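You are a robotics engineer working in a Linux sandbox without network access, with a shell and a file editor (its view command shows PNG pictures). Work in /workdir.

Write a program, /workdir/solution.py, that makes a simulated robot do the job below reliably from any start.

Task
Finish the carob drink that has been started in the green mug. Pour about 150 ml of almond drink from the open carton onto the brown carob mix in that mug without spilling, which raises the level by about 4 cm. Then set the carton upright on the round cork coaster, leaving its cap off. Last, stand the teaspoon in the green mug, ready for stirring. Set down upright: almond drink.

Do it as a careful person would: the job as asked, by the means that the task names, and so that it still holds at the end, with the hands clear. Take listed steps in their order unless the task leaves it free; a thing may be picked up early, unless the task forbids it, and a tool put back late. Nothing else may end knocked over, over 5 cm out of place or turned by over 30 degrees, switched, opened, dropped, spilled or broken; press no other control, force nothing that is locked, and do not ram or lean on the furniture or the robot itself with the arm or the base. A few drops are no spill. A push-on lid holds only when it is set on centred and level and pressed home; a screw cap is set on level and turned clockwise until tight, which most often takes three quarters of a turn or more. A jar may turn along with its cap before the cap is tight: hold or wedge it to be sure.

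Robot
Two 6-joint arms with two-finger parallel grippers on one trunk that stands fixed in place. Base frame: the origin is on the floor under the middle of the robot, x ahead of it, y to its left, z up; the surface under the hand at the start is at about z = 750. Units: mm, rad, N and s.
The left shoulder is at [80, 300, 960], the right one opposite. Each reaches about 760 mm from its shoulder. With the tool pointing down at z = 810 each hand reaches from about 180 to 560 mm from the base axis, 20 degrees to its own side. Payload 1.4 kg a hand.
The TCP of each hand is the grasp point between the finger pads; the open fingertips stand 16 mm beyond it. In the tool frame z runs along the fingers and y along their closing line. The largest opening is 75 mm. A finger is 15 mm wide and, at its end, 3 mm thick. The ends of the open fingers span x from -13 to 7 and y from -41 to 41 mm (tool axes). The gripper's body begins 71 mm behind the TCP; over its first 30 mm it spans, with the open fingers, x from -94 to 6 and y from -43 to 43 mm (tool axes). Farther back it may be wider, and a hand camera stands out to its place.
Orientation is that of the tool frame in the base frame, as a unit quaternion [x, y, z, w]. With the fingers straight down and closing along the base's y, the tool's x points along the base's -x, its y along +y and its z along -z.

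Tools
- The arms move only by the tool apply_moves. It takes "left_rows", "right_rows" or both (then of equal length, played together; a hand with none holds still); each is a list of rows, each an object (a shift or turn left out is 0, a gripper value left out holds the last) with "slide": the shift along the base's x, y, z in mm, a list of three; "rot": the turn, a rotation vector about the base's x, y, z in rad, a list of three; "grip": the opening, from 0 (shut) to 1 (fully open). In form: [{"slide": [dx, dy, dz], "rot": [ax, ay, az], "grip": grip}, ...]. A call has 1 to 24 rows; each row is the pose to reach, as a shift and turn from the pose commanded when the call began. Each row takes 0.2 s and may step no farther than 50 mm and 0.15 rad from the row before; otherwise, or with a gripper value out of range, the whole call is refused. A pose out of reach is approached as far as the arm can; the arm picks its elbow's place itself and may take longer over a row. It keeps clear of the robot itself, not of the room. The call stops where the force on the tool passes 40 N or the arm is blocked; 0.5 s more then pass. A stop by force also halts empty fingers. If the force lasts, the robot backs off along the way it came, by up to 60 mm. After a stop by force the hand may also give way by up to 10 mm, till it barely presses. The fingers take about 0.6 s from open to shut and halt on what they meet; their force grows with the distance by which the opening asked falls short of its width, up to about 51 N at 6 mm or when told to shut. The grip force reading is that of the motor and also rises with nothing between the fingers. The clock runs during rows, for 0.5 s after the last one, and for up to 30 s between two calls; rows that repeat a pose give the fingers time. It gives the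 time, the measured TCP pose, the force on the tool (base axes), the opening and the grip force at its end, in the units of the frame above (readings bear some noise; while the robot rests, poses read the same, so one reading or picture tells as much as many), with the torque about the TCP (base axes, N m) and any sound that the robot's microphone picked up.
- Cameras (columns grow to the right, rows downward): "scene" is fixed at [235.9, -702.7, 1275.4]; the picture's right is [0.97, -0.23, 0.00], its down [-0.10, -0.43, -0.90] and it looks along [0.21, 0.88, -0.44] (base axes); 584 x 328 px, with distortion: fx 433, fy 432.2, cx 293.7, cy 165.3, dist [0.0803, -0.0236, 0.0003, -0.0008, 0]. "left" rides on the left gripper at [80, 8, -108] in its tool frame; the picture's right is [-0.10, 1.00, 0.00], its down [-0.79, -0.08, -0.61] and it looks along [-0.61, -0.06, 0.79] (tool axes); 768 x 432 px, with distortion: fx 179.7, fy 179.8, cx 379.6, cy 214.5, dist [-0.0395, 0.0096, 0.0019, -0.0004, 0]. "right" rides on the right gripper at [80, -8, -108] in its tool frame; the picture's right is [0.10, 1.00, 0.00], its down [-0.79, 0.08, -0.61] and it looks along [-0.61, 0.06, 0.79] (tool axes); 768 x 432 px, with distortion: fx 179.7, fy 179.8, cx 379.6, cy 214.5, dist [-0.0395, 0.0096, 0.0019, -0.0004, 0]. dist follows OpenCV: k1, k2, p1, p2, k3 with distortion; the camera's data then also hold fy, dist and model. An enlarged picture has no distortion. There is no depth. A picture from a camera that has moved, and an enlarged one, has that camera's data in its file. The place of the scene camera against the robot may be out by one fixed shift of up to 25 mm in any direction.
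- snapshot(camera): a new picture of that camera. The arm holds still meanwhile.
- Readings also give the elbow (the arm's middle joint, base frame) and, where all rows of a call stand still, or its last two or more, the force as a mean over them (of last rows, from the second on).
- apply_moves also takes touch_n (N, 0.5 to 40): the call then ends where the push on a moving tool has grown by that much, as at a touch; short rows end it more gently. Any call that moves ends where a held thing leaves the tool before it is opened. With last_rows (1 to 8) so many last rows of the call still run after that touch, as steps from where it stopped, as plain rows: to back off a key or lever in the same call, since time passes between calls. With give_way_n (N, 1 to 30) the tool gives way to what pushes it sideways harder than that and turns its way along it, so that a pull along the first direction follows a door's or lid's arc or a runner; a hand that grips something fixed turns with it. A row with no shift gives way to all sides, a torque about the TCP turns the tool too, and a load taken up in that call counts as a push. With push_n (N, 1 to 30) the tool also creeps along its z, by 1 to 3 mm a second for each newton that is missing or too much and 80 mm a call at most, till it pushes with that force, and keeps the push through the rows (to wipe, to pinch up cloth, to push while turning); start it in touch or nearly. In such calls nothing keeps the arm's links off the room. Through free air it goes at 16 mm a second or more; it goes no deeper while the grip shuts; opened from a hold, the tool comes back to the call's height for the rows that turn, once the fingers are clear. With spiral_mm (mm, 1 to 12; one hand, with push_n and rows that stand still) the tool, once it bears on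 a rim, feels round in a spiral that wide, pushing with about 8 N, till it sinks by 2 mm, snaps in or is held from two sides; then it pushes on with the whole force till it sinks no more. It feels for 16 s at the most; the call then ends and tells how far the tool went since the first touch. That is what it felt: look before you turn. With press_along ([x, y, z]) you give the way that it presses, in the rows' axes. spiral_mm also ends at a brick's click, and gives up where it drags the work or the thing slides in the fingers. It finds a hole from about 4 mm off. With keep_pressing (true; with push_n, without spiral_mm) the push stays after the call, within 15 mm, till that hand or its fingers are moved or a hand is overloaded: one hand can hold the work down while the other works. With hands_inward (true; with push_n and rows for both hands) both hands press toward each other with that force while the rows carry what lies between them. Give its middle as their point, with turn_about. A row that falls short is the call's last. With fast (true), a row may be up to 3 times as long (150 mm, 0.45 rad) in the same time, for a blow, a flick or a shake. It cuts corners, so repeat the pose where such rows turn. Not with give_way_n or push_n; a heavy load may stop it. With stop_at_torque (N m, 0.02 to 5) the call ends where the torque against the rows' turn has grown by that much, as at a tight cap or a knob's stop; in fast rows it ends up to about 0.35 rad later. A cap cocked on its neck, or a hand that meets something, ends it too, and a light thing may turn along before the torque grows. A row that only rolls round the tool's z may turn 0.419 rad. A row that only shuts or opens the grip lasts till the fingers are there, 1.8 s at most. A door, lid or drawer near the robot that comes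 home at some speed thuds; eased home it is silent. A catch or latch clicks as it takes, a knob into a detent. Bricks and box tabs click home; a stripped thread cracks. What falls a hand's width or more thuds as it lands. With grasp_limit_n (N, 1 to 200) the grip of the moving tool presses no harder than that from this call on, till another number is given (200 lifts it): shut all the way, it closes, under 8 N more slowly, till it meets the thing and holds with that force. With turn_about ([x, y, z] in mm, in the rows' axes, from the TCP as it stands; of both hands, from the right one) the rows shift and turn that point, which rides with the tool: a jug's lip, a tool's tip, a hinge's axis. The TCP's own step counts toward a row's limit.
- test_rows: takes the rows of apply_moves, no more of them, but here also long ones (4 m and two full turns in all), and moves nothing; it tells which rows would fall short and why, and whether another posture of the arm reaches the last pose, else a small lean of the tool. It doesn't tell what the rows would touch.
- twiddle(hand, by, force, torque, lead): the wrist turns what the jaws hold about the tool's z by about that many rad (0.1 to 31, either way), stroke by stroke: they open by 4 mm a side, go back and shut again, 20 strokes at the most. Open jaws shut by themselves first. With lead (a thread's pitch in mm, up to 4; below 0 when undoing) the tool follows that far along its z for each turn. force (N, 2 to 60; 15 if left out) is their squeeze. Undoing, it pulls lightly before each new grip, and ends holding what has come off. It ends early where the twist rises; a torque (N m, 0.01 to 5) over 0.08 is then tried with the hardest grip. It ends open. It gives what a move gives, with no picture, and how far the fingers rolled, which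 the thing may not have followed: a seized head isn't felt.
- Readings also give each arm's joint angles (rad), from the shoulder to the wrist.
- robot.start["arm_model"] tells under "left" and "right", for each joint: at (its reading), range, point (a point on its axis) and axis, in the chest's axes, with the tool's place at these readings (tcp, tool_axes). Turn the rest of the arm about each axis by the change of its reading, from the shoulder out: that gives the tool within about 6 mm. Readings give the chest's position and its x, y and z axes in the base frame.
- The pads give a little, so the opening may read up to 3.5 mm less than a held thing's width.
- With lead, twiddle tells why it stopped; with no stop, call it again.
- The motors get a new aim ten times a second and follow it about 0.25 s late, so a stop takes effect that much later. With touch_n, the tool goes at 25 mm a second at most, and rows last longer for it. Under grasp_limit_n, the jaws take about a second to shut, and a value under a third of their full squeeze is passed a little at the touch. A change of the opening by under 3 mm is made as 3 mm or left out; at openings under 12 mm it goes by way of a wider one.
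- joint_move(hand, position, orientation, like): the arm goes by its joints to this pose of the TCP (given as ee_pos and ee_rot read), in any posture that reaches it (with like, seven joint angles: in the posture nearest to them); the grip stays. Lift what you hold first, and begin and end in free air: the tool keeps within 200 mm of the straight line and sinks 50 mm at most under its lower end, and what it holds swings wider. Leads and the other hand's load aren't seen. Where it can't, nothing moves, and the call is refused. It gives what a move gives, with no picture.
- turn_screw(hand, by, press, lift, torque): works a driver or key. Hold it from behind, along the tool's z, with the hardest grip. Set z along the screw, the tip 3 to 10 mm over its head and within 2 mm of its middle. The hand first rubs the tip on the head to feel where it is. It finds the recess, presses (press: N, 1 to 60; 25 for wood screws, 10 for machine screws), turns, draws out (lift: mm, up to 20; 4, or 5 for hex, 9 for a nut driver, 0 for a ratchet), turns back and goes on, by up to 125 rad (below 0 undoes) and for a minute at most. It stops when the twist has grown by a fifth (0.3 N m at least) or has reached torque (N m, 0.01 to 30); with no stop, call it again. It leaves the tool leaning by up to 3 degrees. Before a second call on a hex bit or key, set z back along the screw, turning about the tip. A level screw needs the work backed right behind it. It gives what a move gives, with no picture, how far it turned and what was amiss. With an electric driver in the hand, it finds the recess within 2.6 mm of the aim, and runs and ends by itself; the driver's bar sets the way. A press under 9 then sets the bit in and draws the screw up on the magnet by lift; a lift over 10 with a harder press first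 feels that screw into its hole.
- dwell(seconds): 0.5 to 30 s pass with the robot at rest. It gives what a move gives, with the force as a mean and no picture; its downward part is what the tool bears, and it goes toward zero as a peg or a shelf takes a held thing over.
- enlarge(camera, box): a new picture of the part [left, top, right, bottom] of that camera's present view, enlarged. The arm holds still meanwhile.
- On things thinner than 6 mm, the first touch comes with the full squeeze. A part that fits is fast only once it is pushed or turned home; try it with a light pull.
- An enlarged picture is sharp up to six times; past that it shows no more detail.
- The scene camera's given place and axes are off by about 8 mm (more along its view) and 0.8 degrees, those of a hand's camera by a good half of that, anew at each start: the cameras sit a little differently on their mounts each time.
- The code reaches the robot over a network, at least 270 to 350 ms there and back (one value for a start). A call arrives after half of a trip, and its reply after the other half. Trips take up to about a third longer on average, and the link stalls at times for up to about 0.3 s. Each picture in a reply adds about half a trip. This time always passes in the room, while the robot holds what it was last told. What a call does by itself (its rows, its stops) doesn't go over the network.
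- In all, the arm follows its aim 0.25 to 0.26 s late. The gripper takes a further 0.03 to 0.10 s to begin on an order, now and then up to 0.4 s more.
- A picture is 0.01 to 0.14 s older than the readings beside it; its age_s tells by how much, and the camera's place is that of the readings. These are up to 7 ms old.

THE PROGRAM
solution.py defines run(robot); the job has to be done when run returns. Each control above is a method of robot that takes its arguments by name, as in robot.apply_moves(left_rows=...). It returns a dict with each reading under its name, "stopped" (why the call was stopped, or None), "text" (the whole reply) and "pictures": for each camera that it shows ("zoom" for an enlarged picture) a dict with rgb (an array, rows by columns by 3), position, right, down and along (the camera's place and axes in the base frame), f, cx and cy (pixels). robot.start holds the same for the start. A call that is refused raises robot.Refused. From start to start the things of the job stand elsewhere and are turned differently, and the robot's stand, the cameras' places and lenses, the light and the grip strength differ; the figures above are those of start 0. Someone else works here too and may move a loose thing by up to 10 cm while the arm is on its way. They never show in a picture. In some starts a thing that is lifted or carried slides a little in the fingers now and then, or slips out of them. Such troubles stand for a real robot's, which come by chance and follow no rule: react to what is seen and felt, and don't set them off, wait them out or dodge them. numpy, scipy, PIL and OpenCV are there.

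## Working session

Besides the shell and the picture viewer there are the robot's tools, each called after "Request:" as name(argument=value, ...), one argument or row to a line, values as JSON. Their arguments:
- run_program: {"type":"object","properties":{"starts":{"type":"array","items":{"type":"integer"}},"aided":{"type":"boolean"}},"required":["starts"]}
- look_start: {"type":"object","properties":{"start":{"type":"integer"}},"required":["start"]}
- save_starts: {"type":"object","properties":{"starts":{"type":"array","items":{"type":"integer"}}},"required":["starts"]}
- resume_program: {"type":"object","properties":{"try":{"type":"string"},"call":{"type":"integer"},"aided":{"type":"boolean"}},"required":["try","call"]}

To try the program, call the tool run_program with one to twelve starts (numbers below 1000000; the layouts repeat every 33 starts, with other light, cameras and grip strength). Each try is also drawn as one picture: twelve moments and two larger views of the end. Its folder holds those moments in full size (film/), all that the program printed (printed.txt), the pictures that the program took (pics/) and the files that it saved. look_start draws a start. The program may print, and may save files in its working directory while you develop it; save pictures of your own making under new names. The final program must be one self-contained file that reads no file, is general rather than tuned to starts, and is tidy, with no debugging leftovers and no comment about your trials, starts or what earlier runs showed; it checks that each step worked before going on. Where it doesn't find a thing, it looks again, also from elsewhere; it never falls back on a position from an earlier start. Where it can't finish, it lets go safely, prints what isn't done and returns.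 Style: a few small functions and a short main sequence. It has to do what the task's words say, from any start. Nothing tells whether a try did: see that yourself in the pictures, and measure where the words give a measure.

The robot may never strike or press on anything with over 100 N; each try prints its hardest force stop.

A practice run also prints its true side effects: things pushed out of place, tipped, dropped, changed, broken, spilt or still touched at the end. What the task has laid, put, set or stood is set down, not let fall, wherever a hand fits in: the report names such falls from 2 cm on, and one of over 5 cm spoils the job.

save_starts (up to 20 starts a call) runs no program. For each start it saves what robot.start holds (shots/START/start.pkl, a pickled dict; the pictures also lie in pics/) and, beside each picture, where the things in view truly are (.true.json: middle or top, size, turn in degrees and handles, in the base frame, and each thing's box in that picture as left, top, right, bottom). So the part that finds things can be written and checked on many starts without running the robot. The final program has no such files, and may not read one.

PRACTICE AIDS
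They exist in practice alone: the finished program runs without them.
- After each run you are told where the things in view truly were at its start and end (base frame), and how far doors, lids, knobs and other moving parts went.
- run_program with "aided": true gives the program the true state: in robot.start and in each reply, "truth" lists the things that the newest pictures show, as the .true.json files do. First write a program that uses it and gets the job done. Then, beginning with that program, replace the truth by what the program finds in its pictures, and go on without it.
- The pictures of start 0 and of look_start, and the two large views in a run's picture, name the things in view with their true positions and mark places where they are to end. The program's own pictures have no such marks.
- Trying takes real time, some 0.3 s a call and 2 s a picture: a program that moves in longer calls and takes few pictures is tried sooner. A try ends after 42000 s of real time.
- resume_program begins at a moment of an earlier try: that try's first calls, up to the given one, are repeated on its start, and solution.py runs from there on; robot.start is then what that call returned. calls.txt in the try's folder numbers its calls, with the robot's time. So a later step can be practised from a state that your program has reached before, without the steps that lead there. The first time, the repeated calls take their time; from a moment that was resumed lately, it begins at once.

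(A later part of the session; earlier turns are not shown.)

```bash
cd /workdir; ls; wc -l src/*.py; cat src/a_base.py src/b_arm.py
```

```text
__pycache__
dev
pics
runs
shots
solution.py
src
start0
  196 src/a_base.py
  183 src/b_arm.py
  369 src/c_see.py
  238 src/d_plan.py
  426 src/e_steps.py
   61 src/f_main.py
 1473 total
"""Pours almond drink into the green mug, sets the carton on the coaster and stands the teaspoon in the mug.

Poses are 4x4 matrices in the base frame, lengths are in mm and angles in rad.
"""
import itertools
import time

import cv2
import numpy as np
from scipy.ndimage import map_coordinates
from scipy.optimize import least_squares
from scipy.spatial.transform import Rotation

DEG = np.pi / 180
UP = np.array([0.0, 0.0, 1.0])

# Sizes of the things
TABLE = 750.0
MUG_TOP, MUG_OUTER, MUG_INNER = TABLE + 95, 39.0, 34.5
COASTER_TOP, COASTER_RADIUS = TABLE + 6, 50.0
CARTON = np.array([90.0, 61.0, 191.0])
SPOUT_TOP, SPOUT_RADIUS = 203.0, 11.0
CARTON_MIDDLE = np.array([0.0, 0.0, 80.0])
CARTON_BALLS = np.array([[x, 0, z, 42.0] for x in (-18, 18) for z in (25, 72, 120, 168)])
HEAVIEST = 10.5  # N, a full carton
SPOON_TIP = np.array([70.0, 0.0, 12.0])

# The job
RISE = 40.0  # of the level in the mug
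SHORTFALL = 4.0  # of the level that is not worth topping up
FLOW = 0.42  # mm/s that the level rises under a stream 1 mm wide; it goes with the square of the width
LOOK_TIME, STEP_TIME, AFTERFLOW = 0.6, 1.0, 1.25  # s for a picture, for a change of tilt and until a stream has stopped
YIELD = 7.5 / DEG  # how far the level rises for a further tilt of the carton
CARTON_SQUEEZE = 24  # N
CARRY_HEIGHT = 35.0
POUR_PITCHES = np.array([18, 22, 26, 30]) * DEG
POUR_SIDE = 72 * DEG  # the carton tips this far to the right of where the fingers point
DRY_TILT, LAST_TILT = 46 * DEG, 97 * DEG

# The arms
SIDE = {"left": 1, "right": -1}
UPPER_ARM, FOREARM, ELBOW_OFFSET, WRIST_LINK = 264.0, 252.2, 0.2402, 74.0
WRIST_TO_TCP = np.array([44.0, 0.0, 166.3])
JOINT_MIN = np.array([-2.5, -1.536, 0.035, -1.536, -1.536, -2.059])
JOINT_MAX = np.array([2.5, 2.059, 3.054, 1.536, 1.536, 2.059])
SOFTNESS = 1e-3 / np.array([80, 90, 65, 11, 10, 10])  # rad for each N mm
FRICTION = np.array([0, 0.36, 0.36, 0.16, 0.16, 0.16])  # share of a load that a joint's friction bears or adds
MOST_DROOP = 0.21  # rad that the tool may hang below its command; much more counts as a blocked arm
FINGERTIPS = np.array([[7.0, -39.5, 16.0], [7.0, 39.5, 16.0]])
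OPENING = 75.0
# Balls (x, y, z, radius) in the tool frame that cover wrist, camera and gripper; the last four are the fingers
HAND_BALLS = np.array([[-44, 0, -135, 35], [-44, 0, -100, 38], [30, 0, -108, 15], [55, 4, -108, 12], [80, 8, -108, 20]]
                      + [[x, y, z, r] for x, z, r in ((-72, -68, 28), (-44, -62, 28), (-14, -62, 28), (-20, -25, 20),
                                                      (-3, 5, 12)) for y in (-36, 36)], float)
# Spread of what the readings leave out: joint offsets, shift of the arm, shift and turn of the camera on its mount
ERROR_SPREAD = np.r_[np.array([0.9, 0.9, 0.9, 3, 3, 3]) * DEG, [2.5] * 3, [3.0, 3.0, 5.0], [0.35 * DEG] * 3]
# Postures high above the table: out of the way, and looking at the work area with the wrist turned various ways
PARKED = {"left": [0.4, -0.08, 1.18, 1.4, 0, 0], "right": [-0.2, -0.08, 1.18, 1.4, 0, 0]}
LOOKOUTS = {"left": [[-0.15, -0.08, 1.18, 1.4, -0.2, 0.3], [0.7, -0.1, 0.95, 1.4, 1.1, -1.4],
                     [-0.28, -0.3, 1.3, 1.1, 0.24, -1.5], [-0.6, -0.19, 1.15, 1.3, -0.82, 0.96]],
            "right": [[0.41, 0.06, 1.07, 1.4, -0.2, 0.3], [0.93, -0.08, 0.95, 1.35, 0.76, -0.83],
                      [0.47, -0.15, 1.0, 1.3, -0.27, 1.6], [0.0, 0.1, 0.95, 1.2, -0.85, 1.5]]}


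class Trouble(Exception):
    """A step cannot be finished."""


# ---------------------------------------------------------------- geometry

def turn(axis, angle):
    """Rotation matrix about x, y or z."""
    i = "xyz".index(axis)
    j, k = (i + 1) % 3, (i + 2) % 3
    R = np.eye(3)
    R[j, j] = R[k, k] = np.cos(angle)
    R[k, j] = np.sin(angle)
    R[j, k] = -R[k, j]
    return R


def pose(position=(0, 0, 0), rotation=np.eye(3)):
    T = np.eye(4)
    T[:3, :3], T[:3, 3] = rotation, position
    return T


def place(T, points):
    """Points given in the frame T, in the frame that T is given in."""
    return np.asarray(points, float) @ T[:3, :3].T + T[:3, 3]


def standing(x, y, yaw=0.0, z=TABLE):
    return pose([x, y, z], turn("z", yaw))


def spot_of(T):
    return np.r_[T[:2, 3], np.arctan2(T[1, 0], T[0, 0])]


def above(T, height):
    return pose(height * UP) @ T


def pointing(heading, pitch, roll=0.0):
    """Tool orientation with the fingers along a heading and pitched down; at roll 0 the camera is underneath."""
    return turn("z", heading) @ turn("y", np.pi / 2 + pitch) @ turn("z", roll)


def rotvec(R):
    return Rotation.from_matrix(R).as_rotvec()


def matrix(vector):
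    return Rotation.from_rotvec(vector).as_matrix()


def unit(vectors):
    return vectors / np.linalg.norm(vectors, axis=-1, keepdims=True)


def ring(angles):
    return np.stack([np.cos(angles), np.sin(angles), np.zeros_like(angles)], axis=-1)


def lattice(*axes):
    return np.array(list(itertools.product(*axes)), float)


def around(spot, reach, top=TABLE):
    """The corners of a box on the table round a spot."""
    return lattice(spot[0] + np.array([-reach, reach]), spot[1] + np.array([-reach, reach]), [TABLE, top])


def bearing(start, end):
    return np.arctan2(end[1] - start[1], end[0] - start[0])


def apart(a, b):
    return np.hypot(a[0] - b[0], a[1] - b[1])


def wrap(angle, period=2 * np.pi):
    return (angle + period / 2) % period - period / 2


def between(A, B, step=40.0, angle=0.12):
    """Poses on the straight way from A to B, without A."""
    shift, spin = B[:3, 3] - A[:3, 3], rotvec(B[:3, :3] @ A[:3, :3].T)
    n = int(max(np.linalg.norm(shift) / step, np.linalg.norm(spin) / angle)) + 1
    return [pose(A[:3, 3] + shift * i / n, matrix(spin * i / n) @ A[:3, :3]) for i in range(1, n + 1)]


def chain(side, q):
    """Shoulder, elbow and the two wrist points at the joint angles q, and the TCP's pose."""
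    yaw = turn("z", q[0])
    wrist = yaw @ turn("y", q[1] + q[2] + q[3])
    links = [[60, 300 * side, 960] + 20 * yaw[:, 0], UPPER_ARM * yaw @ turn("y", q[1])[:, 2],
             FOREARM * yaw @ turn("y", q[1] + q[2] - ELBOW_OFFSET)[:, 2], WRIST_LINK * wrist[:, 2]]
    points, R = np.cumsum(links, axis=0), wrist @ turn("x", q[4]) @ turn("z", q[5])
    return points, pose(points[3] + R @ WRIST_TO_TCP, R)


def forward(side, q):
    return chain(side, q)[1]


def body(side, q):
    """Balls (x, y, z, radius) that cover the arm and its hand."""
    points, T = chain(side, q)
    links = np.vstack([np.linspace(A, B, 6) for A, B in zip(points, points[1:])])
    return np.vstack([np.c_[links, np.full(len(links), 45.0)], np.c_[place(T, HAND_BALLS[:, :3]), HAND_BALLS[:, 3]]])


def gap(balls, others):
    """The least distance between two sets of balls."""
    return (np.linalg.norm(balls[:, None, :3] - others[:, :3], axis=2) - balls[:, 3:] - others[:, 3]).min()


def inverse(side, T):
    """Joint angles for a TCP pose, or None if it is too far away."""
    x, y, z = T[:3, 3] - T[:3, :3] @ WRIST_TO_TCP - [60, 300 * side, 960]
    yaw = np.arctan2(y, x)
    M = turn("z", -yaw) @ T[:3, :3]
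    pitch = np.arctan2(M[0, 2], M[2, 2]) % (2 * np.pi)
    out, up = np.hypot(x, y) - 20 - WRIST_LINK * np.sin(pitch), z - WRIST_LINK * np.cos(pitch)
    cosine = (out ** 2 + up ** 2 - UPPER_ARM ** 2 - FOREARM ** 2) / (2 * UPPER_ARM * FOREARM)
    if abs(cosine) > 1:
        return None
    bend = np.arccos(cosine)
    shoulder = np.arctan2(out, up) - np.arctan2(FOREARM * np.sin(bend), UPPER_ARM + FOREARM * cosine)
    elbow = bend + ELBOW_OFFSET
    swing, roll = -np.arcsin(np.clip(M[1, 2], -1, 1)), np.arctan2(M[1, 0], M[1, 1])
    return np.array([yaw, shoulder, elbow, pitch - shoulder - elbow, swing, roll])


# ---------------------------------------------------------------- arms

class Arm:
    """One arm with its camera. It takes and gives true poses: the readings corrected by the errors in `error`."""

    def __init__(self, robot, name):
        self.robot, self.name, self.side = robot, name, SIDE[name]
        self.shoulder = np.array([60.0, 300.0 * self.side])
        self.readings = dict(robot.start)
        self.error = np.zeros(len(ERROR_SPREAD))
        self.home = self.joints()
        self.lens = robot.start["pictures"][name]
        self.mount = np.linalg.inv(self.read_pose()) @ picture_pose(self.lens)
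        self.white = self.tips = None
        self.hold = None  # the TCP's pose in the frame of the thing that it holds
        self.taken_at, self.held_width = None, 0.0
        self.load, self.load_point = 0.0, np.zeros(3)

    def read(self, key):
        return np.array(self.readings[f"{self.name}_{key}"], float)

    def read_pose(self):
        return pose(self.read("ee_pos"), Rotation.from_quat(self.read("ee_rot")).as_matrix())

    def joints(self):
        j, mirror = self.read("joint angles"), -self.side
        return np.array([mirror * j[0], j[1], j[3], j[4], mirror * (j[5] - np.pi / 2), mirror * j[6]])

    def shift(self, error):
        """Shift of the whole arm; the joint offsets are taken to leave the TCP in place at the home posture."""
        return error[6:9] + forward(self.side, self.home)[:3, 3] - forward(self.side, self.home + error[:6])[:3, 3]

    def pose(self, q=None, error=None):
        error = self.error if error is None else error
        return pose(self.shift(error)) @ forward(self.side, (self.joints() if q is None else q) + error[:6])

    def held_pose(self):
        return self.pose() @ np.linalg.inv(self.hold)

    def true_mount(self, error=None):
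        error = self.error if error is None else error
        return self.mount @ pose(error[9:12], matrix(error[12:15]))

    def body(self, q=None):
        q = self.joints() if q is None else q
        return body(self.side, q + self.error[:6]) + np.r_[self.shift(self.error), 0]

    def bulk(self, q=None):
        """Balls that cover the arm together with the carton, if it holds that."""
        if self.hold is None or self.name != "left":
            return self.body(q)
        carton = place(self.pose(q) @ np.linalg.inv(self.hold), CARTON_BALLS[:, :3])
        return np.vstack([self.body(q), np.c_[carton, CARTON_BALLS[:, 3]]])

    def solve(self, T):
        """The joint readings at which the tool truly is at T, or None."""
        q = inverse(self.side, pose(-self.shift(self.error)) @ T)
        return None if q is None else q - self.error[:6]

    def margin(self, T, load=0.0):
        """How far the joints stay from their limits at T under a load; below zero where T is out of reach."""
        q = self.solve(T)
        if q is None:
            return -1.0
        both = np.array([q, self.aim(q, load)])
        return min((both - JOINT_MIN).min(), (JOINT_MAX - both).min(), both[:, 2].min() - ELBOW_OFFSET - 0.15)

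    def levers(self, q):
        """How fast each joint raises the load."""
        heights = [place(forward(self.side, q + nudge), self.load_point)[2] for nudge in np.eye(7, 6) * 1e-4]
        return (np.array(heights[:6]) - heights[6]) / 1e-4

    def aim(self, q, load, motion=0.0):
        """The posture to ask for so that the soft joints hold q under a load (N), or lift the load to it by a motion."""
        if not load:
            return q
        levers = self.levers(q)
        lifting = np.clip(motion * np.sign(levers) / 0.002, 0, 1)
        return q + load * SOFTNESS * levers * (1 + FRICTION * (2 * lifting - 1))

    def droop(self, T):
        """The angle by which the load turns the tool away from its command at T."""
        q = self.solve(T)
        return 0.0 if q is None else np.linalg.norm(rotvec(forward(self.side, self.aim(q, self.load))[:3, :3]
                                                           @ forward(self.side, q)[:3, :3].T))

    def send(self, rows, **options):
        reply = self.robot.apply_moves(**{f"{self.name}_rows": rows}, **options)
        self.readings.update(reply)
        stopped = reply["stopped"] or ""
        if "now the measured one" in stopped:
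            self.load = 0.0
        if self.hold is not None and ("left the tool" in stopped or self.read("grip_width") < self.held_width / 2):
            self.hold, self.load = None, 0.0
            raise Trouble(f"the {self.name} hand lost what it held")
        if stopped:
            raise Trouble(f"the {self.name} arm was stopped: {stopped}")

    def rows(self, way, loads):
        """The rows of a call that leads along a way of postures, of which the first is the present one.

        Under a load they end by easing off onto the joints' friction, which keeps the tool nearest to its command.
        """
        aims = [self.aim(q, load, q - before) for before, q, load in zip(way[:1] + way, way, loads)]
        aims = [forward(self.side, q) for q in aims + [self.aim(way[-1], loads[-1])]]
        return [{"slide": (T - aims[0])[:3, 3].tolist(), "rot": rotvec(T[:3, :3] @ aims[0][:3, :3].T).tolist()}
                for A, B in zip(aims, aims[1:]) for T in between(A, B, 49, 0.148)]

    def play(self, postures, load=None):
        """Runs through joint postures, a row for each, going over to a new load in the last five."""
        way, first = [self.joints(), *postures], 0
        loads = np.interp(np.arange(len(way))[::-1], [0, 5], [self.load if load is None else load, self.load])
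        while first < len(postures):
            last = min(first + 23, len(postures))
            while len(rows := self.rows(way[first:last + 1], loads[first:last + 1])) > 24:
                last -= 1
            first, self.load = last, loads[last]
            try:
                self.send(rows)
            except Trouble:
                self.weigh(way[last], loads[last])
                raise
        self.weigh(way[-1], loads[-1])

    def weigh(self, q, expected):
        """Corrects an expected load by how far the arm has come to rest below the posture q."""
        if expected and self.hold is not None:
            levers = self.levers(q)
            extra = levers @ (q - self.joints()) / (levers @ (self.aim(q, 1.0) - q))
            self.load = np.clip(self.load + extra, 0.1, 1.3 * HEAVIEST)

    def move(self, *path, step=35.0, angle=0.11, load=None):
        """Moves in straight lines through the poses of a path, and goes over to a new load at its end."""
        path = (self.pose(),) + path
        postures = [self.solve(T) for A, B in zip(path, path[1:]) for T in between(A, B, step, angle)]
        if any(q is None for q in postures):
            raise Trouble(f"a pose is out of the {self.name} arm's reach")
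        self.play(postures + postures[-1:] * (0 if load is None else 5), load)

    def swing(self, *route):
        """Moves by the joints through the postures of a route."""
        postures = [self.joints()]
        for q in route:
            poses = [forward(self.side, p) for p in np.linspace(postures[-1], q, 21)]
            rows = max(len(between(A, B, 2.0, 0.006)) for A, B in zip(poses, poses[1:]))
            postures += list(np.linspace(postures[-1], q, rows + 1)[1:])
        self.play(postures[1:])

    def open(self, width=OPENING):
        self.hold, self.load = None, 0.0
        self.send([{"grip": width / OPENING}])

    def shut(self, frame, narrowest, widest, squeeze=200):
        """Shuts the fingers on a thing that rests at frame; tells by their opening whether they hold it."""
        self.send([{"grip": 0.0}], grasp_limit_n=squeeze)
        self.held_width = float(self.read("grip_width"))
        if not narrowest < self.held_width < widest:
            return False
        found = np.linalg.inv(frame) @ self.pose()
        self.taken_at, self.hold = frame, square(found)
        return True

    def look(self, points=None, box=None):
        """An enlarged picture of the part of the camera's view that holds these points, taken once the arm is still."""
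        size = np.array(self.lens["rgb"].shape[1::-1])
        if box is None:
            pixels = project(self.pose() @ self.true_mount(), self.lens, points)
            low, high = np.clip(pixels.min(0) - 10, 0, size - 40), np.clip(pixels.max(0) + 10, 40, size)
            box = [*low, *high]
        for _ in range(3):
            picture = self.robot.enlarge(camera=self.name, box=[int(edge) for edge in box])["pictures"]["zoom"]
            if np.linalg.norm(picture["position"] - (self.read_pose() @ self.mount)[:3, 3]) < 2.2:
                break
            self.readings.update(self.robot.dwell(seconds=0.5))
        return View(self, picture, box)


def square(hold):
    """A hold as the fingers leave it once shut: the thing's y axis lies along their closing line, through the TCP."""
    closing = hold[:3, 1] * np.sign(hold[1, 1])
    return pose(hold[:3, 3] * [1, 0, 1], matrix(np.cross(closing, [0, 1, 0])) @ hold[:3, :3])
```

```bash
cd /workdir; cat src/e_steps.py
```

```text
# ---------------------------------------------------------------- moving about and looking

def travel(arm, scene, q):
    """Swings an arm to a posture, lifting it over the things where they are in the way."""
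    start, lift, other = arm.joints(), np.array([0, -0.35, 0, 0, 0, 0]), scene.other(arm).bulk()

    def clearance(postures):
        return min(min(scene.room(balls), gap(balls, other)) for balls in map(arm.body, postures))

    needed = min(clearance([start, q]) - 8, 40)
    for route in ([q], [q + lift, q], [start + lift, q + lift, q], [start + lift, PARKED[arm.name], q + lift, q]):
        if clearance(np.vstack([np.linspace(A, B, 12) for A, B in zip([start] + route, route)])) > needed:
            return arm.swing(*route)
    raise Trouble(f"the {arm.name} arm finds no free way")


def park(arm, scene):
    travel(arm, scene, np.array(PARKED[arm.name]))


def survey(scene):
    """Looks at the table with both hands from several postures, to find the things and the arms' own errors."""
    views = []
    for arm in scene.arms:
        T = arm.pose()
        if T[2, 3] < 940:
            raised = pose([T[0, 3] - 10, T[1, 3], 1070], pointing(bearing(arm.shoulder, T[:2, 3]), 1.0))
            arm.move(above(T, 940 - T[2, 3]), raised)
    scene.left.swing(PARKED["left"])
    for arm in (scene.right, scene.left):
        fingers = []
        for q in LOOKOUTS[arm.name]:
            arm.swing(q)
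            views.append(arm.look(WORK_AREA))
            if q in LOOKOUTS[arm.name][::3]:
                fingers.append(arm.look(box=[290, 160, 470, 260]))
        arm.tips = find_fingertips(fingers)
        arm.swing(PARKED[arm.name])
    scene.spots = calibrate(scene.arms, views)


def sight(arm, name, centre, reach=110):
    """Looks for a thing round a centre from where the arm is; gives its spot and the view, or None."""
    if name == "spoon":
        view = arm.look(around(centre, reach + 60))
        spot = spot_spoon(view, centre, reach)
    else:
        view = arm.look(around(centre, reach + 30, THINGS[name][1]))
        spot, _ = spot_thing(view, name, centre, reach + 70) or (None, None)
    return None if spot is None else (spot, view)


def look_from(arm, scene, *where):
    travel(arm, scene, arm.solve(viewpoint(arm, scene, *where)))


def go_and_sight(arm, scene, name, centre, aside):
    """Like sight, from a place on the arm's own side of the centre, or turned aside from that."""
    target = np.r_[centre[:2], THINGS[name][1] if name in THINGS else TABLE]
    try:
        T = viewpoint(arm, scene, target, bearing(target, arm.shoulder) + aside, 270, (55, 48, 62, 40, 33))
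    except Trouble:
        return None
    travel(arm, scene, arm.solve(T))
    return sight(arm, name, target)


def find(arm, scene, name):
    """Looks for a thing where it was last, then all round and from other sides; gives its spot and the view.

    Other things can pass for the spoon in a single view, so that has to show in the same place from a second side.
    """
    last = scene.spots.get(name, USUAL_SPOTS[name])[:2]
    for aside, shift in itertools.product((0, 0.8, -0.8), SEARCH_SHIFTS):
        found = first = go_and_sight(arm, scene, name, last + shift[:2], aside)
        if first and name == "spoon":
            found = go_and_sight(arm, scene, name, first[0], 0.5 - aside)
        if found and apart(found[0], first[0]) < 25:
            scene.spots[name] = found[0]
            return found
    raise Trouble(f"the {name} was not found")


# ---------------------------------------------------------------- the carton

def look_at_print(arm):
    """A picture of the held carton's near face, up to the fingers."""
    return arm.look(place(arm.pose(), [[0, -60, 0], [0, 60, 0], [120, -40, -30], [120, 45, -30]]))


def check_carton(scene):
    """Looks how the carton sits in the fingers and corrects the hold; a long slide is a trouble.

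    An upright carton whose print has gone out of sight has slid all the way down to the table.
    """
    arm, first, frame = scene.left, scene.first_hold, scene.left.held_pose()
    hold = slid_hold(scene.first_view, look_at_print(arm), first)
    if hold is not None:
        arm.hold = hold
    elif frame[2, 2] > np.cos(25 * DEG):
        arm.hold = np.linalg.inv(above(frame, TABLE - frame[2, 3])) @ arm.pose()
    if hold is None or np.linalg.norm((hold - first)[:3, 3]) > 20 or hold[:3, 2] @ first[:3, 2] < np.cos(12 * DEG):
        raise Trouble("the carton has slid in the fingers")


def grasp_carton(scene, frame, grip):
    """Comes down over the carton that was seen at frame and grips it; False if it turns out not to be there."""
    arm = scene.left
    travel(arm, scene, arm.solve(above(hover(frame @ grip), 25)))
    arm.move(hover(frame @ grip))
    frame = carton_nearby(arm.look(place(frame, lattice([-60, 45], [-50, 50], [150, 205]))), frame)
    if frame is None:
        return False
    T = frame @ grip
    arm.move(above(hover(T), -10))
    arm.move(above(T, 10), step=20)
    if np.linalg.norm(arm.pose()[:3, 3] - above(T, 10)[:3, 3]) < 15:
        arm.move(T)
        if arm.shut(frame, CARTON[1] - 7, CARTON[1] + 4, CARTON_SQUEEZE):
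            arm.load_point = place(np.linalg.inv(arm.hold), CARTON_MIDDLE)
            scene.first_view, scene.first_hold = look_at_print(arm), arm.hold
            del scene.spots["carton"]
            return True
    leave_carton(scene)
    return False


def leave_carton(scene):
    """Opens the left hand and draws it up and away from the standing carton."""
    arm = scene.left
    if arm.hold is not None:
        scene.spots["carton"] = spot_of(arm.held_pose())
    arm.open()
    arm.move(above(hover(arm.pose()), 20), step=25)


def lift_carton(scene):
    """Takes up the carton's weight, which shows by how far the arm then sags, and raises it to be carried."""
    arm = scene.left
    frame, T = standing(*spot_of(arm.held_pose())), arm.pose()
    arm.play([arm.joints()] * 3 + [arm.solve(above(T, height)) for height in (8, 20)], load=0.75 * HEAVIEST)
    arm.move(carried(arm, above(frame, CARRY_HEIGHT)), step=15, angle=0.08)


def take_carton(scene):
    """Lifts the carton in a grip fit for pouring; where it offers none, it is first turned where it stands."""
    arm = scene.left
    park(scene.right, scene)
    for _ in range(8):
        spot, _ = find(arm, scene, "carton")
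        options = list(pouring_grips(scene, spot))
        if not options:
            frame, grip, further = best(turning_grips(scene, spot), "grip the carton")
            if grasp_carton(scene, frame, grip):
                arm.move(arm.held_pose() @ standing(0, 0, further, 0) @ arm.hold, step=10, angle=0.06)
                leave_carton(scene)
        elif grasp_carton(scene, *best(options, "grip the carton")):
            return lift_carton(scene)
    raise Trouble("the carton could not be gripped")


def carry(scene, frame):
    """Carries the carton upright and low over the table to a frame, round the mug where that is in the way."""
    arm, start, mug = scene.left, scene.left.held_pose(), scene.spots["mug"]
    halfway = between(start, frame, 1)
    halfway = halfway[len(halfway) // 2]
    away = ring(bearing(mug, halfway[:2, 3]))
    for route in (*([pose(detour * away) @ halfway] for detour in (0, 30, 60, 100)), [above(start, 100), above(frame, 100)]):
        frames = [F for A, B in zip([start] + route, route + [frame]) for F in between(A, B, 20, 0.08)]
        cartons = np.vstack([place(F, CARTON_POINTS) for F in frames])
        clear = len(route) > 1 or scene.room(np.c_[cartons, np.zeros(len(cartons))], ["table"]) > 8
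        if clear and scene.ease(arm, [F @ arm.hold for F in frames], arm.load) > 0.02:
            return arm.move(*(carried(arm, F) for F in frames), angle=0.125)
    raise Trouble("the carton finds no free way")


def set_down(scene, frame):
    """Lowers the carton to a frame, lets the surface take its weight and lets go."""
    arm = scene.left
    T = frame @ arm.hold
    arm.move(above(T, min(arm.pose()[2, 3] - T[2, 3], 10)), T, step=8, angle=0.06, load=0)
    leave_carton(scene)


def watch_mug(arm, scene):
    """A view of the mug and the room over it, by which its spot is corrected; None if the mug is no longer there."""
    mug = scene.spots["mug"]
    view = arm.look(np.vstack([around(mug, 52, MUG_TOP), np.r_[mug[:2], MUG_TOP + 90]]))
    seen = refine(view, "mug", mug)
    if seen is None:
        return None
    scene.spots["mug"] = seen[0]
    return view


def tip(scene, heading, end):
    """Changes the carton's tilt to end, briskly where it is so great that the drink may run."""
    arm, poses, axis = scene.left, [], scene.left.held_pose()[:3, 2]
    tilt = np.arctan2(axis @ ring(heading - POUR_SIDE), axis[2])
    while tilt != end or not poses:
        pace = (6.5 if tilt > DRY_TILT else 4.5) * DEG
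        tilt = np.clip(end, tilt - pace, tilt + pace)
        T = pour_pose(scene.spots["mug"], arm.hold, heading, tilt)
        poses.append(carried(arm, T @ np.linalg.inv(arm.hold)) if tilt == 0 else T)
    arm.move(*poses, angle=0.125)


def run_stream(scene, heading):
    """Tips the carton until a full stream runs, and keeps that up until the level is about to reach its goal.

    A thin stream breaks up into stray drops, so the steps are brisk until it is full, and never go back.
    While splashes hide the level it is reckoned from the stream's width, on the safe side.
    """
    arm, tilt, level, width, rate = scene.left, DRY_TILT, scene.level, 0.0, 0.0
    tip(scene, heading, tilt)
    check_carton(scene)
    for _ in range(60):
        passed = LOOK_TIME
        step = min(np.interp(width, [1.5, 3.8], [4.5, 0]) * DEG, (scene.goal - level + 4.5 * (2 - width)) / YIELD)
        if step > 0.8 * DEG:
            tilt, passed = tilt + step, LOOK_TIME + STEP_TIME
            if tilt > LAST_TILT:
                return
            arm.move(pour_pose(scene.spots["mug"], arm.hold, heading, tilt))
        view = watch_mug(scene.right, scene)
        if view is None:
            return
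        width = stream_width(view, scene.spots["mug"])
        rate = FLOW * width ** 2
        level = (drink_level(view, scene.spots["mug"], scene.level - 5, level + rate * passed + 10)
                 or level + 1.4 * (rate or 6) * passed)
        if scene.goal - level < max(rate * AFTERFLOW, 2.5):
            return


def pour_once(scene, heading):
    """Brings the carton beside the mug, lets the drink run if the mug is still there, and rights the carton."""
    arm = scene.left
    carry(scene, pour_pose(scene.spots["mug"], arm.hold, heading, 0) @ np.linalg.inv(arm.hold))
    check_carton(scene)
    if watch_mug(scene.right, scene):
        try:
            run_stream(scene, heading)
        finally:
            if arm.hold is not None:
                tip(scene, heading, 0)


def get_ready_to_pour(scene):
    """Chooses the way to tip the carton and puts the right camera where it looks into the mug; gives the heading."""
    left, mug = scene.left, scene.spots["mug"]
    heading, = best(pour_headings(scene), "tip the carton over the mug")
    poses = [pour_pose(mug, left.hold, heading, tilt) for tilt in np.linspace(0, LAST_TILT, 6)]
    postures = [left.solve(T) for T in between(left.pose(), poses[0], 80, 0.4) + poses]
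    swept = np.vstack([left.bulk(left.aim(q, load)) for q in postures if q is not None for load in (0, left.load)])
    look_from(scene.right, scene, np.r_[mug[:2], MUG_TOP - 20], heading - POUR_SIDE, 370, (55, 53, 57), swept)
    return heading


def read_level(scene):
    """Reads the resting level in the mug, and at the first time sets its goal; False if it is not seen."""
    view = watch_mug(scene.right, scene)
    level = view and drink_level(view, scene.spots["mug"], *((scene.level - 8, 80) if scene.goal else (10, 48)))
    if level:
        scene.level, scene.goal = level, scene.goal or level + RISE
    return bool(level)


def pour_drink(scene):
    """Pours until the level in the mug has risen by RISE."""
    take_carton(scene)
    for _ in range(6):
        heading = get_ready_to_pour(scene)
        check_carton(scene)
        if read_level(scene) and scene.level < scene.goal - SHORTFALL:
            pour_once(scene, heading)
        if not read_level(scene):
            find(scene.right, scene, "mug")
        elif scene.level >= scene.goal - SHORTFALL:
            return
    raise Trouble("the level in the mug did not come right")


def coaster_shows(view, spot):
    """Whether enough of the coaster's rim shows round a spot, with the carton over it."""
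    return refine(view, "coaster", spot * [1, 1, 0], share=0.14) is not None


def set_carton_on_coaster(scene):
    """Sets the carton on the coaster and looks that it stands there."""
    left, right = scene.arms
    if left.hold is None:
        take_carton(scene)
    for aside in (0, 0.7, -0.7, 0):
        coaster, _ = find(right, scene, "coaster")
        frame, = best(coaster_frames(scene), "reach the coaster")
        postures = np.linspace(left.joints(), left.solve(above(frame @ left.hold, CARRY_HEIGHT)), 5)
        look_from(right, scene, np.r_[coaster[:2], TABLE], bearing(coaster, right.shoulder) + aside, 380, (48, 42, 54),
                  np.vstack([left.bulk(left.aim(q, left.load)) for q in postures]))
        check_carton(scene)
        waiting = left.held_pose()
        carry(scene, above(frame, CARRY_HEIGHT))
        check_carton(scene)
        if coaster_shows(right.look(around(coaster, 80)), coaster):
            break
        carry(scene, waiting)
    else:
        raise Trouble("the coaster was not seen under the carton")
    set_down(scene, frame)
    views = [right.look(around(coaster, 80))]
    park(right, scene)
    carton, view = find(left, scene, "carton")
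    if apart(carton, coaster) > 22 or not any(coaster_shows(v, coaster) for v in views + [view]):
        raise Trouble("the carton did not come to stand on the coaster")


# ---------------------------------------------------------------- the spoon

def touch_down(arm, T):
    """Lowers the fingertips to T and on in small steps, until the table stops them."""
    arm.move(above(T, 14), step=20)
    for _ in range(8):
        before = arm.pose()[2, 3]
        arm.move(above(T, before - T[2, 3] - 5))
        if before - arm.pose()[2, 3] < 2 and before < T[2, 3] + 9:
            return
    raise Trouble("the fingertips did not meet the table")


def grasp_spoon(scene, frame, grip):
    """Picks up the spoon that was seen at frame; False if it turns out not to be there."""
    arm = scene.right
    arm.open(40)
    travel(arm, scene, arm.solve(above(frame @ grip, 120)))
    expected = spot_of(frame)
    spot, _ = sight(arm, "spoon", expected, 30) or (None, None)
    if spot is None or apart(spot, expected) > 20 or abs(wrap(spot[2] - expected[2])) > 0.15:
        return False
    frame = standing(*spot)
    touch_down(arm, frame @ grip)
    frame = above(frame, (arm.pose() - frame @ grip)[2, 3])
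    gripped = arm.shut(frame, 0.8, 13)
    if not gripped:
        arm.open(40)
    arm.move(above(arm.pose(), 35), step=15)
    return gripped


def lay_spoon(scene, frame):
    """Lays the spoon on the table at frame and draws the hand up."""
    arm = scene.right
    T = frame @ arm.hold
    arm.swing(arm.solve(above(T, 35)))
    touch_down(arm, T)
    arm.open(40)
    arm.move(above(T, 120), step=25)
    scene.spots["spoon"] = spot_of(frame)


def take_spoon(scene):
    """Lifts the spoon in a grip fit to stand it up; where it offers none, it is first laid another way round."""
    arm = scene.right
    for _ in range(8):
        spot, view = find(arm, scene, "spoon")
        options = list(standing_grips(scene, spot))
        if not options:
            frame, grip, lay = best(relaying_grips(scene, spot, bare_table(view, spot)), "grip the spoon")
            if grasp_spoon(scene, frame, grip):
                lay_spoon(scene, lay)
            else:
                arm.move(above(frame @ grip, 120))
        else:
            frame, grip = best(options, "grip the spoon")
            gripped = grasp_spoon(scene, frame, grip)
            arm.move(above(frame @ grip, 120))
            if gripped:
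                return
    raise Trouble("the spoon could not be gripped")


def aim_spoon(scene, aside):
    """Brings the spoon's tip over the mug, watched by the left camera.

    Gives the TCP's pose with the spoon standing, and a view of the mug still empty; None if the mug has moved.
    """
    left, right = scene.arms
    mug, _ = find(left, scene, "mug")
    heading, = best(spoon_headings(scene), "bring the spoon over the mug")
    T = spoon_in_mug(mug, heading) @ right.hold
    swept = np.vstack([right.body(q) for q in np.linspace(right.joints(), right.solve(above(T, 115)), 5)])
    look_from(left, scene, np.r_[mug[:2], MUG_TOP + 20], heading + np.pi / 2 + aside, 330, (30, 38, 46), swept)
    travel(right, scene, right.solve(above(T, 165)))
    empty = left.look(around(mug, 80, MUG_TOP + 100))
    right.move(above(T, 115))
    view = left.look(around(mug, 80, MUG_TOP + 100))
    if refine(view, "mug", mug) is None:
        right.move(above(T, 165))
        return None
    bowl = newcomer(empty, view, mug)
    if len(bowl) < 40:
        raise Trouble("the spoon is not seen over the mug")
    miss = bowl[np.argsort(bowl[:, 2])[:15]].mean(0) - place(right.held_pose(), SPOON_TIP)
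    if np.linalg.norm(miss) > 28:
        raise Trouble("the spoon has slid in the fingers")
    return pose(-miss * [1, 1, 0.5]) @ T, empty


def stand_spoon(scene):
    """Stands the spoon in the mug, bowl down, and looks that it is there."""
    left, right = scene.arms
    park(left, scene)
    take_spoon(scene)
    aimed = aim_spoon(scene, 0) or aim_spoon(scene, -0.4) or aim_spoon(scene, 0.4)
    if aimed is None:
        raise Trouble("the mug was not seen under the spoon")
    T, empty = aimed
    right.move(above(T, 100), above(T, 15), step=15)
    right.move(T)
    right.open(35)
    right.move(backed_off(T), above(backed_off(T), 80), step=20)
    park(right, scene)
    if len(newcomer(empty, left.look(box=empty.box), scene.spots["mug"])) < 40:
        raise Trouble("the spoon is not seen in the mug")
    park(left, scene)
```

```bash
cd /workdir; cat src/d_plan.py src/f_main.py
```

```text
# ---------------------------------------------------------------- planning

# Where to look first
WORK_AREA = np.array([(280, -160, 750), (280, -160, 850), (280, 400, 750), (280, 400, 950), (760, -100, 750),
                      (760, 320, 750), (680, 320, 950)])
USUAL_SPOTS = {"mug": (480, 0), "coaster": (560, 150), "carton": (460, 230), "spoon": (430, -170)}
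SEARCH_SHIFTS = [np.zeros(3), *(160 * ring(np.array([0, 180, 240, 300, 120, 60]) * DEG))]
CARTON_POINTS = lattice(np.linspace(-45, 45, 7), [-30, 30], np.linspace(0, CARTON[2], 28))
HAND_POINTS = np.vstack([lattice(np.linspace(-94, 10, 7), [-58, 58], [-58]), lattice([-40, 7], [-45, 45], [-20]),
                         lattice(np.linspace(-94, 6, 5), [-45, 45], [-75, -100]),
                         lattice([65, 95], [-10, 25], [-122, -94])])


class Scene:
    """The arms and what is known of the things."""

    def __init__(self, robot):
        self.left, self.right = self.arms = [Arm(robot, name) for name in SIDE]
        self.spots = {}  # name: (x, y, yaw) for the things that stand free
        self.level = self.goal = None  # of the drink in the mug
        self.first_view = self.first_hold = None  # of the carton in the fingers

    def other(self, arm):
        return self.right if arm is self.left else self.left

    def room(self, balls, ignore=()):
        """The least distance of balls (x, y, z, radius) from the table, the robot's platform and the things."""
        x, y, z, radius = balls.T
        gaps = [np.where(z < 930, np.maximum(x - 150, z - 900), np.inf)] + ([] if "table" in ignore else [z - TABLE])
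        for name, reach, top in (("mug", 41, MUG_TOP), ("mug", 78, MUG_TOP - 10), ("carton", 55, TABLE + SPOUT_TOP + 6)):
            if name in self.spots and name not in ignore:
                gaps.append(np.maximum(np.hypot(x - self.spots[name][0], y - self.spots[name][1]) - reach, z - top))
        return (np.min(gaps, axis=0) - radius).min()

    def ease(self, arm, poses, load=0.0, ignore=(), fingers=True):
        """How comfortably the arm takes all these poses, as a joint margin; below zero if it cannot."""
        worst = 0.3
        for T in poses:
            worst = min(worst, arm.margin(T, load))
            if worst < 0:
                break
            balls = arm.body(arm.solve(T))
            worst = min(worst, self.room(balls if fingers else balls[:-4], ignore) / 150)
        return worst


def best(options, what):
    """The option with the greatest merit, without that merit, which comes first in each."""
    option = max(options, key=lambda option: option[0], default=None)
    if option is None:
        raise Trouble(f"no way was found to {what}")
    return option[1:]


def viewpoint(arm, scene, target, azimuth, distance, elevations, avoid=None):
    """A tool pose from which the camera has a free view of a target, as nearly from the given place as the arm can."""
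    avoid = scene.other(arm).bulk() if avoid is None else avoid
    changes = lattice(np.arange(-80, 81, 20) * DEG, (np.array(elevations) - elevations[0]) * DEG,
                      [0, -50, 60, 130, 200], [0, -0.22], [0, -0.4, 0.4, -0.75, 0.75], [0, -0.6, 0.6])
    for turned, raised, farther, nod, pan, roll in changes[np.argsort(abs(changes) @ [1.4, 3, 0.006, 1, 1.5, 0.3])]:
        heading, pitch = azimuth + turned + np.pi, elevations[0] * DEG + raised
        eye = target - (distance + farther) * pointing(heading, pitch)[:, 2]
        R = pointing(heading, pitch, roll) @ turn("x", pan) @ turn("y", 0.11 - nod)
        T = pose(eye - R @ arm.mount[:3, 3], R)
        if arm.margin(T) > 0.08:
            balls, line = arm.body(arm.solve(T)), np.c_[np.linspace(eye, target, 16)[:-4], np.full(12, 15.0)]
            if gap(balls, avoid) > 50 and scene.room(balls) > 35 and min(gap(line, avoid), scene.room(line)) > 0:
                return T
    raise Trouble(f"the {arm.name} camera finds no place to look from")


def carton_grip(pitch, askew=0.0):
    """The TCP in the carton's frame when the fingers hold its broad faces from a narrow side, pitched down.

    Fingers that come askew reach only just past the corners.
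    """
    pitches = np.array([18, 30, 45, 60, 90]) * DEG
    depth, drop = np.interp(pitch, pitches, [34, 28, 28, 33, 45]), np.interp(pitch, pitches, [72, 66, 52, 44, 40])
    if abs(askew) > 12 * DEG:
        depth = 8 - 16 * np.cos(pitch) + CARTON[1] / 2 * np.sin(abs(askew))
    face = pose([-CARTON[0] / 2, 0, CARTON[2] - drop], turn("z", askew))
    return face @ pose([depth, -np.clip(depth * np.tan(askew), -4, 4), 0], pointing(0, pitch))


def hover(T):
    """T raised until the fingertips are clear of a standing carton's top."""
    return above(T, TABLE + CARTON[2] + 32 - T[2, 3])


def grip_ease(scene, frame, grip, load=HEAVIEST):
    """How comfortably the left hand comes down over a carton that stands at frame, and bears a load."""
    arm, T = scene.left, frame @ grip
    arm.load_point = place(np.linalg.inv(grip), CARTON_MIDDLE)
    return min(scene.ease(arm, [T, above(T, CARRY_HEIGHT)], load, ["carton"]), arm.margin(hover(T)))


def pouring_grips(scene, spot):
    """The flat grips, fit for pouring, that can be taken on a carton at spot: (merit, frame, grip)."""
    for pitch, flip in itertools.product(POUR_PITCHES, (0, np.pi)):
        frame, grip = standing(spot[0], spot[1], spot[2] + flip), carton_grip(pitch)
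        comfort = grip_ease(scene, frame, grip)
        if comfort > 0.05:
            yield min(comfort, 0.15) - 0.5 * (pitch - POUR_PITCHES[0]), frame, grip


def turning_grips(scene, spot):
    """Grips with which a carton at spot can be turned towards the arm: (merit, frame, grip, turn)."""
    x, y, yaw = spot
    facing = bearing(scene.left.shoulder, spot)
    for pitch, flip, askew in lattice(np.arange(20, 91, 10), (0, 180), (0, 9, 15, 19, 23)) * DEG:
        wanted = wrap(facing - yaw - flip)
        frame, askew = standing(x, y, yaw + flip), askew * np.sign(wanted)
        comfort = grip_ease(scene, frame, carton_grip(pitch, askew), 0)
        if comfort < 0.04 or abs(wanted) > 120 * DEG:
            continue
        further = np.clip(wanted - askew, -45 * DEG, 45 * DEG)
        grip = carton_grip(pitch, askew)
        if min(grip_ease(scene, frame @ standing(0, 0, further * part, 0), grip, 0) for part in (0.5, 1)) > 0.04:
            yield min(comfort, 0.12) - 0.5 * abs(askew) - 0.03 * abs(wanted), frame, grip, further


def carried(arm, frame):
    """The TCP for carrying the carton at a frame, leant forward where its weight would make the wrist droop too far."""
    T = frame @ arm.hold
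    for lean in np.arange(0.02, 0.27, 0.02):
        leant = frame @ pose(CARTON_MIDDLE + CARTON[0] / 2 * lean * UP, turn("y", lean)) @ pose(-CARTON_MIDDLE) @ arm.hold
        if arm.droop(T) < MOST_DROOP or arm.margin(leant, arm.load) < 0.02:
            break
        T = leant
    return T


def pour_pose(mug, hold, heading, tilt):
    """The TCP when the carton is tilted so far: as low as may be, and from DRY_TILT on with the lip over the mug."""
    out = ring(np.array(-POUR_SIDE))
    R = turn("z", heading) @ matrix(np.cross(UP, out) * tilt)
    short = np.interp(tilt, [0, 25 * DEG, DRY_TILT], [150, 85, 10])
    lip = np.r_[mug[:2], 0] - short * turn("z", heading) @ out
    carton = pose(lip - R @ (out * SPOUT_RADIUS + SPOUT_TOP * UP), R)
    points = np.vstack([place(carton, CARTON_POINTS), place(carton @ hold, HAND_POINTS)])
    floor = np.interp(np.linalg.norm(points[:, :2] - mug[:2], axis=1), [50, 62, 88, 112],
                      [MUG_TOP + 12, MUG_TOP + 4, MUG_TOP, TABLE + CARRY_HEIGHT])
    return above(carton @ hold, (floor - points[:, 2]).max())


def pour_headings(scene):
    """Headings of the held carton with which it can be tipped over the mug: (merit, heading)."""
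    arm, mug = scene.left, scene.spots["mug"]
    for heading in np.arange(-120, 80, 5) * DEG:
        poses = [pour_pose(mug, arm.hold, heading, tilt) for tilt in np.linspace(LAST_TILT, 0, 7)]
        comfort = min(arm.margin(T, arm.load) for T in poses)
        if comfort > 0:
            droop = max(arm.droop(T) for T in poses[:4])
            yield min(comfort, 0.2) - 2.5 * max(droop - 0.16, 0) - 0.02 * abs(heading - bearing(arm.shoulder, mug)), heading


def coaster_frames(scene):
    """Poses in which the held carton can be set on the coaster: (merit, frame)."""
    arm, (x, y, _) = scene.left, scene.spots["coaster"]
    for change in np.arange(-90, 91, 10) * DEG:
        frame = standing(x, y, bearing(arm.shoulder, (x, y)) + change, COASTER_TOP)
        comfort = grip_ease(scene, frame, arm.hold, arm.load)
        if comfort > 0.02:
            yield min(comfort, 0.2) - 2 * max(arm.droop(frame @ arm.hold) - MOST_DROOP, 0) - 0.05 * abs(change), frame


def spoon_grip(along, heading, pitch, sideways=0.0):
    """The TCP in the spoon's frame when the fingertips stand on the table on either side of the handle."""
    R = turn("x", sideways) @ pointing(heading, pitch)
    lowest = min(([7, 0, 16], [-8, 0, 16]), key=lambda corner: (R @ corner)[2])
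    return pose([along, 0, 0] - R @ lowest, R)


def spoon_ease(scene, frame, grip):
    poses = [above(frame @ grip, height) for height in (-8, 60, 120)]
    return scene.ease(scene.right, poses, ignore=["table"])


def standing_grips(scene, spot):
    """Grips on the handle's end with the camera on the bowl's side, fit to stand the spoon up: (merit, frame, grip)."""
    for pitch in np.array([100, 110, 120]) * DEG:
        grip = spoon_grip(-48, np.pi, pitch)
        comfort = spoon_ease(scene, standing(*spot), grip)
        if comfort > 0.05:
            yield min(comfort, 0.2) - 0.2 * abs(pitch - 110 * DEG), standing(*spot), grip


def spoon_lays(scene, spot, bare):
    """Frames on the bare table where the spoon would offer a standing grip, or lie nearer the arm: (merit, frame)."""
    shoulder = scene.right.shoulder
    for shift, way in [(0, 0), *lattice([45, 95, 150], np.arange(0, 360, 45) * DEG)]:
        middle = np.r_[spot[:2], 0] + shift * ring(np.array(way))
        nearer = apart(spot, shoulder) - apart(middle, shoulder)
        if nearer < -40 or (shift and bare(np.linspace(spot * [1, 1, 0], middle, 30)).min() < 22):
            continue
        for yaw in np.arange(0, 360, 15) * DEG:
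            frame = standing(middle[0], middle[1], yaw)
            room = bare(place(frame, lattice([-60, -20, 20, 60], [0], [0]))).min()
            if room > 25:
                offer = max((merit for merit, _, _ in standing_grips(scene, (middle[0], middle[1], yaw))), default=0)
                if offer > 0.11 or nearer > 40:
                    yield offer + min(room, 50) / 500 + (nearer - 1.2 * shift) / 4000, frame


def relaying_grips(scene, spot, bare):
    """Grips with which the spoon can be laid better: (merit, frame, grip, new frame)."""
    lays = sorted(spoon_lays(scene, spot, bare), key=lambda lay: -lay[0])
    for heading, pitch, sideways in lattice([0, 180], [60, 75, 90, 105, 120], [0, -12, 12, -22, 22]) * DEG:
        grip = spoon_grip(-20, heading, pitch, sideways)
        comfort = min(spoon_ease(scene, standing(*spot), grip), 0.15)
        for merit, lay in lays if comfort > 0.05 else ():
            if spoon_ease(scene, lay, grip) > 0.08:
                yield merit + comfort - 0.3 * abs(sideways) - 0.05 * abs(pitch - np.pi / 2), standing(*spot), grip, lay
                break


def spoon_in_mug(mug, heading):
    """The spoon's frame when it stands on the bottom of the mug, leaning a little along a heading."""
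    R = turn("z", heading) @ turn("y", 10 * DEG) @ turn("z", np.pi) @ turn("y", np.pi / 2)
    return pose(np.r_[mug[:2], TABLE + 9] - 9 * ring(np.array(heading)) - R @ SPOON_TIP, R)


def backed_off(T):
    """T drawn back along the fingers and up, clear of the mug and the spoon in it."""
    return above(T @ pose([0, 0, -60]), 30)


def spoon_headings(scene):
    """Headings with which the held spoon can be lowered into the mug: (merit, heading)."""
    arm, mug = scene.right, scene.spots["mug"]
    for change in np.arange(-90, 91, 10) * DEG:
        heading = bearing(arm.shoulder, mug) + change
        T = spoon_in_mug(mug, heading) @ arm.hold
        comfort = scene.ease(arm, [T, above(T, 115), backed_off(T)], fingers=False)
        if comfort > 0.03:
            yield comfort - 0.03 * abs(change), heading


# ---------------------------------------------------------------- the job

def put_carton_back(scene):
    """Sets the held carton down where it is, or where it was taken if it would come to stand on the coaster's edge."""
    arm = scene.left
    frame = standing(*spot_of(arm.held_pose()))
    if apart(frame[:2, 3], scene.spots.get("coaster", (0, 0))) < 105:
        frame = arm.taken_at
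        lift_carton(scene)
        carry(scene, above(frame, CARRY_HEIGHT))
    set_down(scene, frame)


def let_go(scene):
    """Puts down what the hands hold, opens them and takes them out of the way."""
    left, right = scene.arms
    if left.hold is not None:
        put_carton_back(scene)
    scene.spots.setdefault("carton", np.r_[left.pose()[:2, 3], 0])
    if left.pose()[2, 3] < TABLE + CARTON[2] + 25:
        leave_carton(scene)
    park(left, scene)
    if right.hold is None:
        right.open(40)
    right.move(above(right.pose(), max(TABLE + (120 if right.hold is None else 240) - right.pose()[2, 3], 0)), step=25)
    if right.hold is not None:
        travel(right, scene, right.solve(above(right.taken_at @ right.hold, 120)))
        lay_spoon(scene, right.taken_at)
    park(right, scene)


def succeeds(robot, scene, action):
    try:
        action(scene)
    except (Trouble, robot.Refused) as trouble:
        print(f"{action.__name__}: {trouble}")
        return False
    return True


def attempt(robot, scene, step, tries=6):
    """Does a step, starting it afresh with empty hands after a trouble; tells whether it got done."""
    for _ in range(tries):
        if succeeds(robot, scene, step):
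            return True
        if not any(succeeds(robot, scene, let_go) for _ in range(3)):
            break
    return False


STEPS = {"finding the things": survey, "pouring the almond drink": pour_drink,
         "setting the carton on the coaster": set_carton_on_coaster, "standing the spoon in the mug": stand_spoon}


def run(robot):
    scene = Scene(robot)
    for done, step in enumerate(STEPS.values()):
        if not attempt(robot, scene, step):
            print("Not done:", ", ".join(list(STEPS)[done:]))
            return
    print("Done: the drink is poured, the carton is on the coaster and the spoon stands in the mug.")
```

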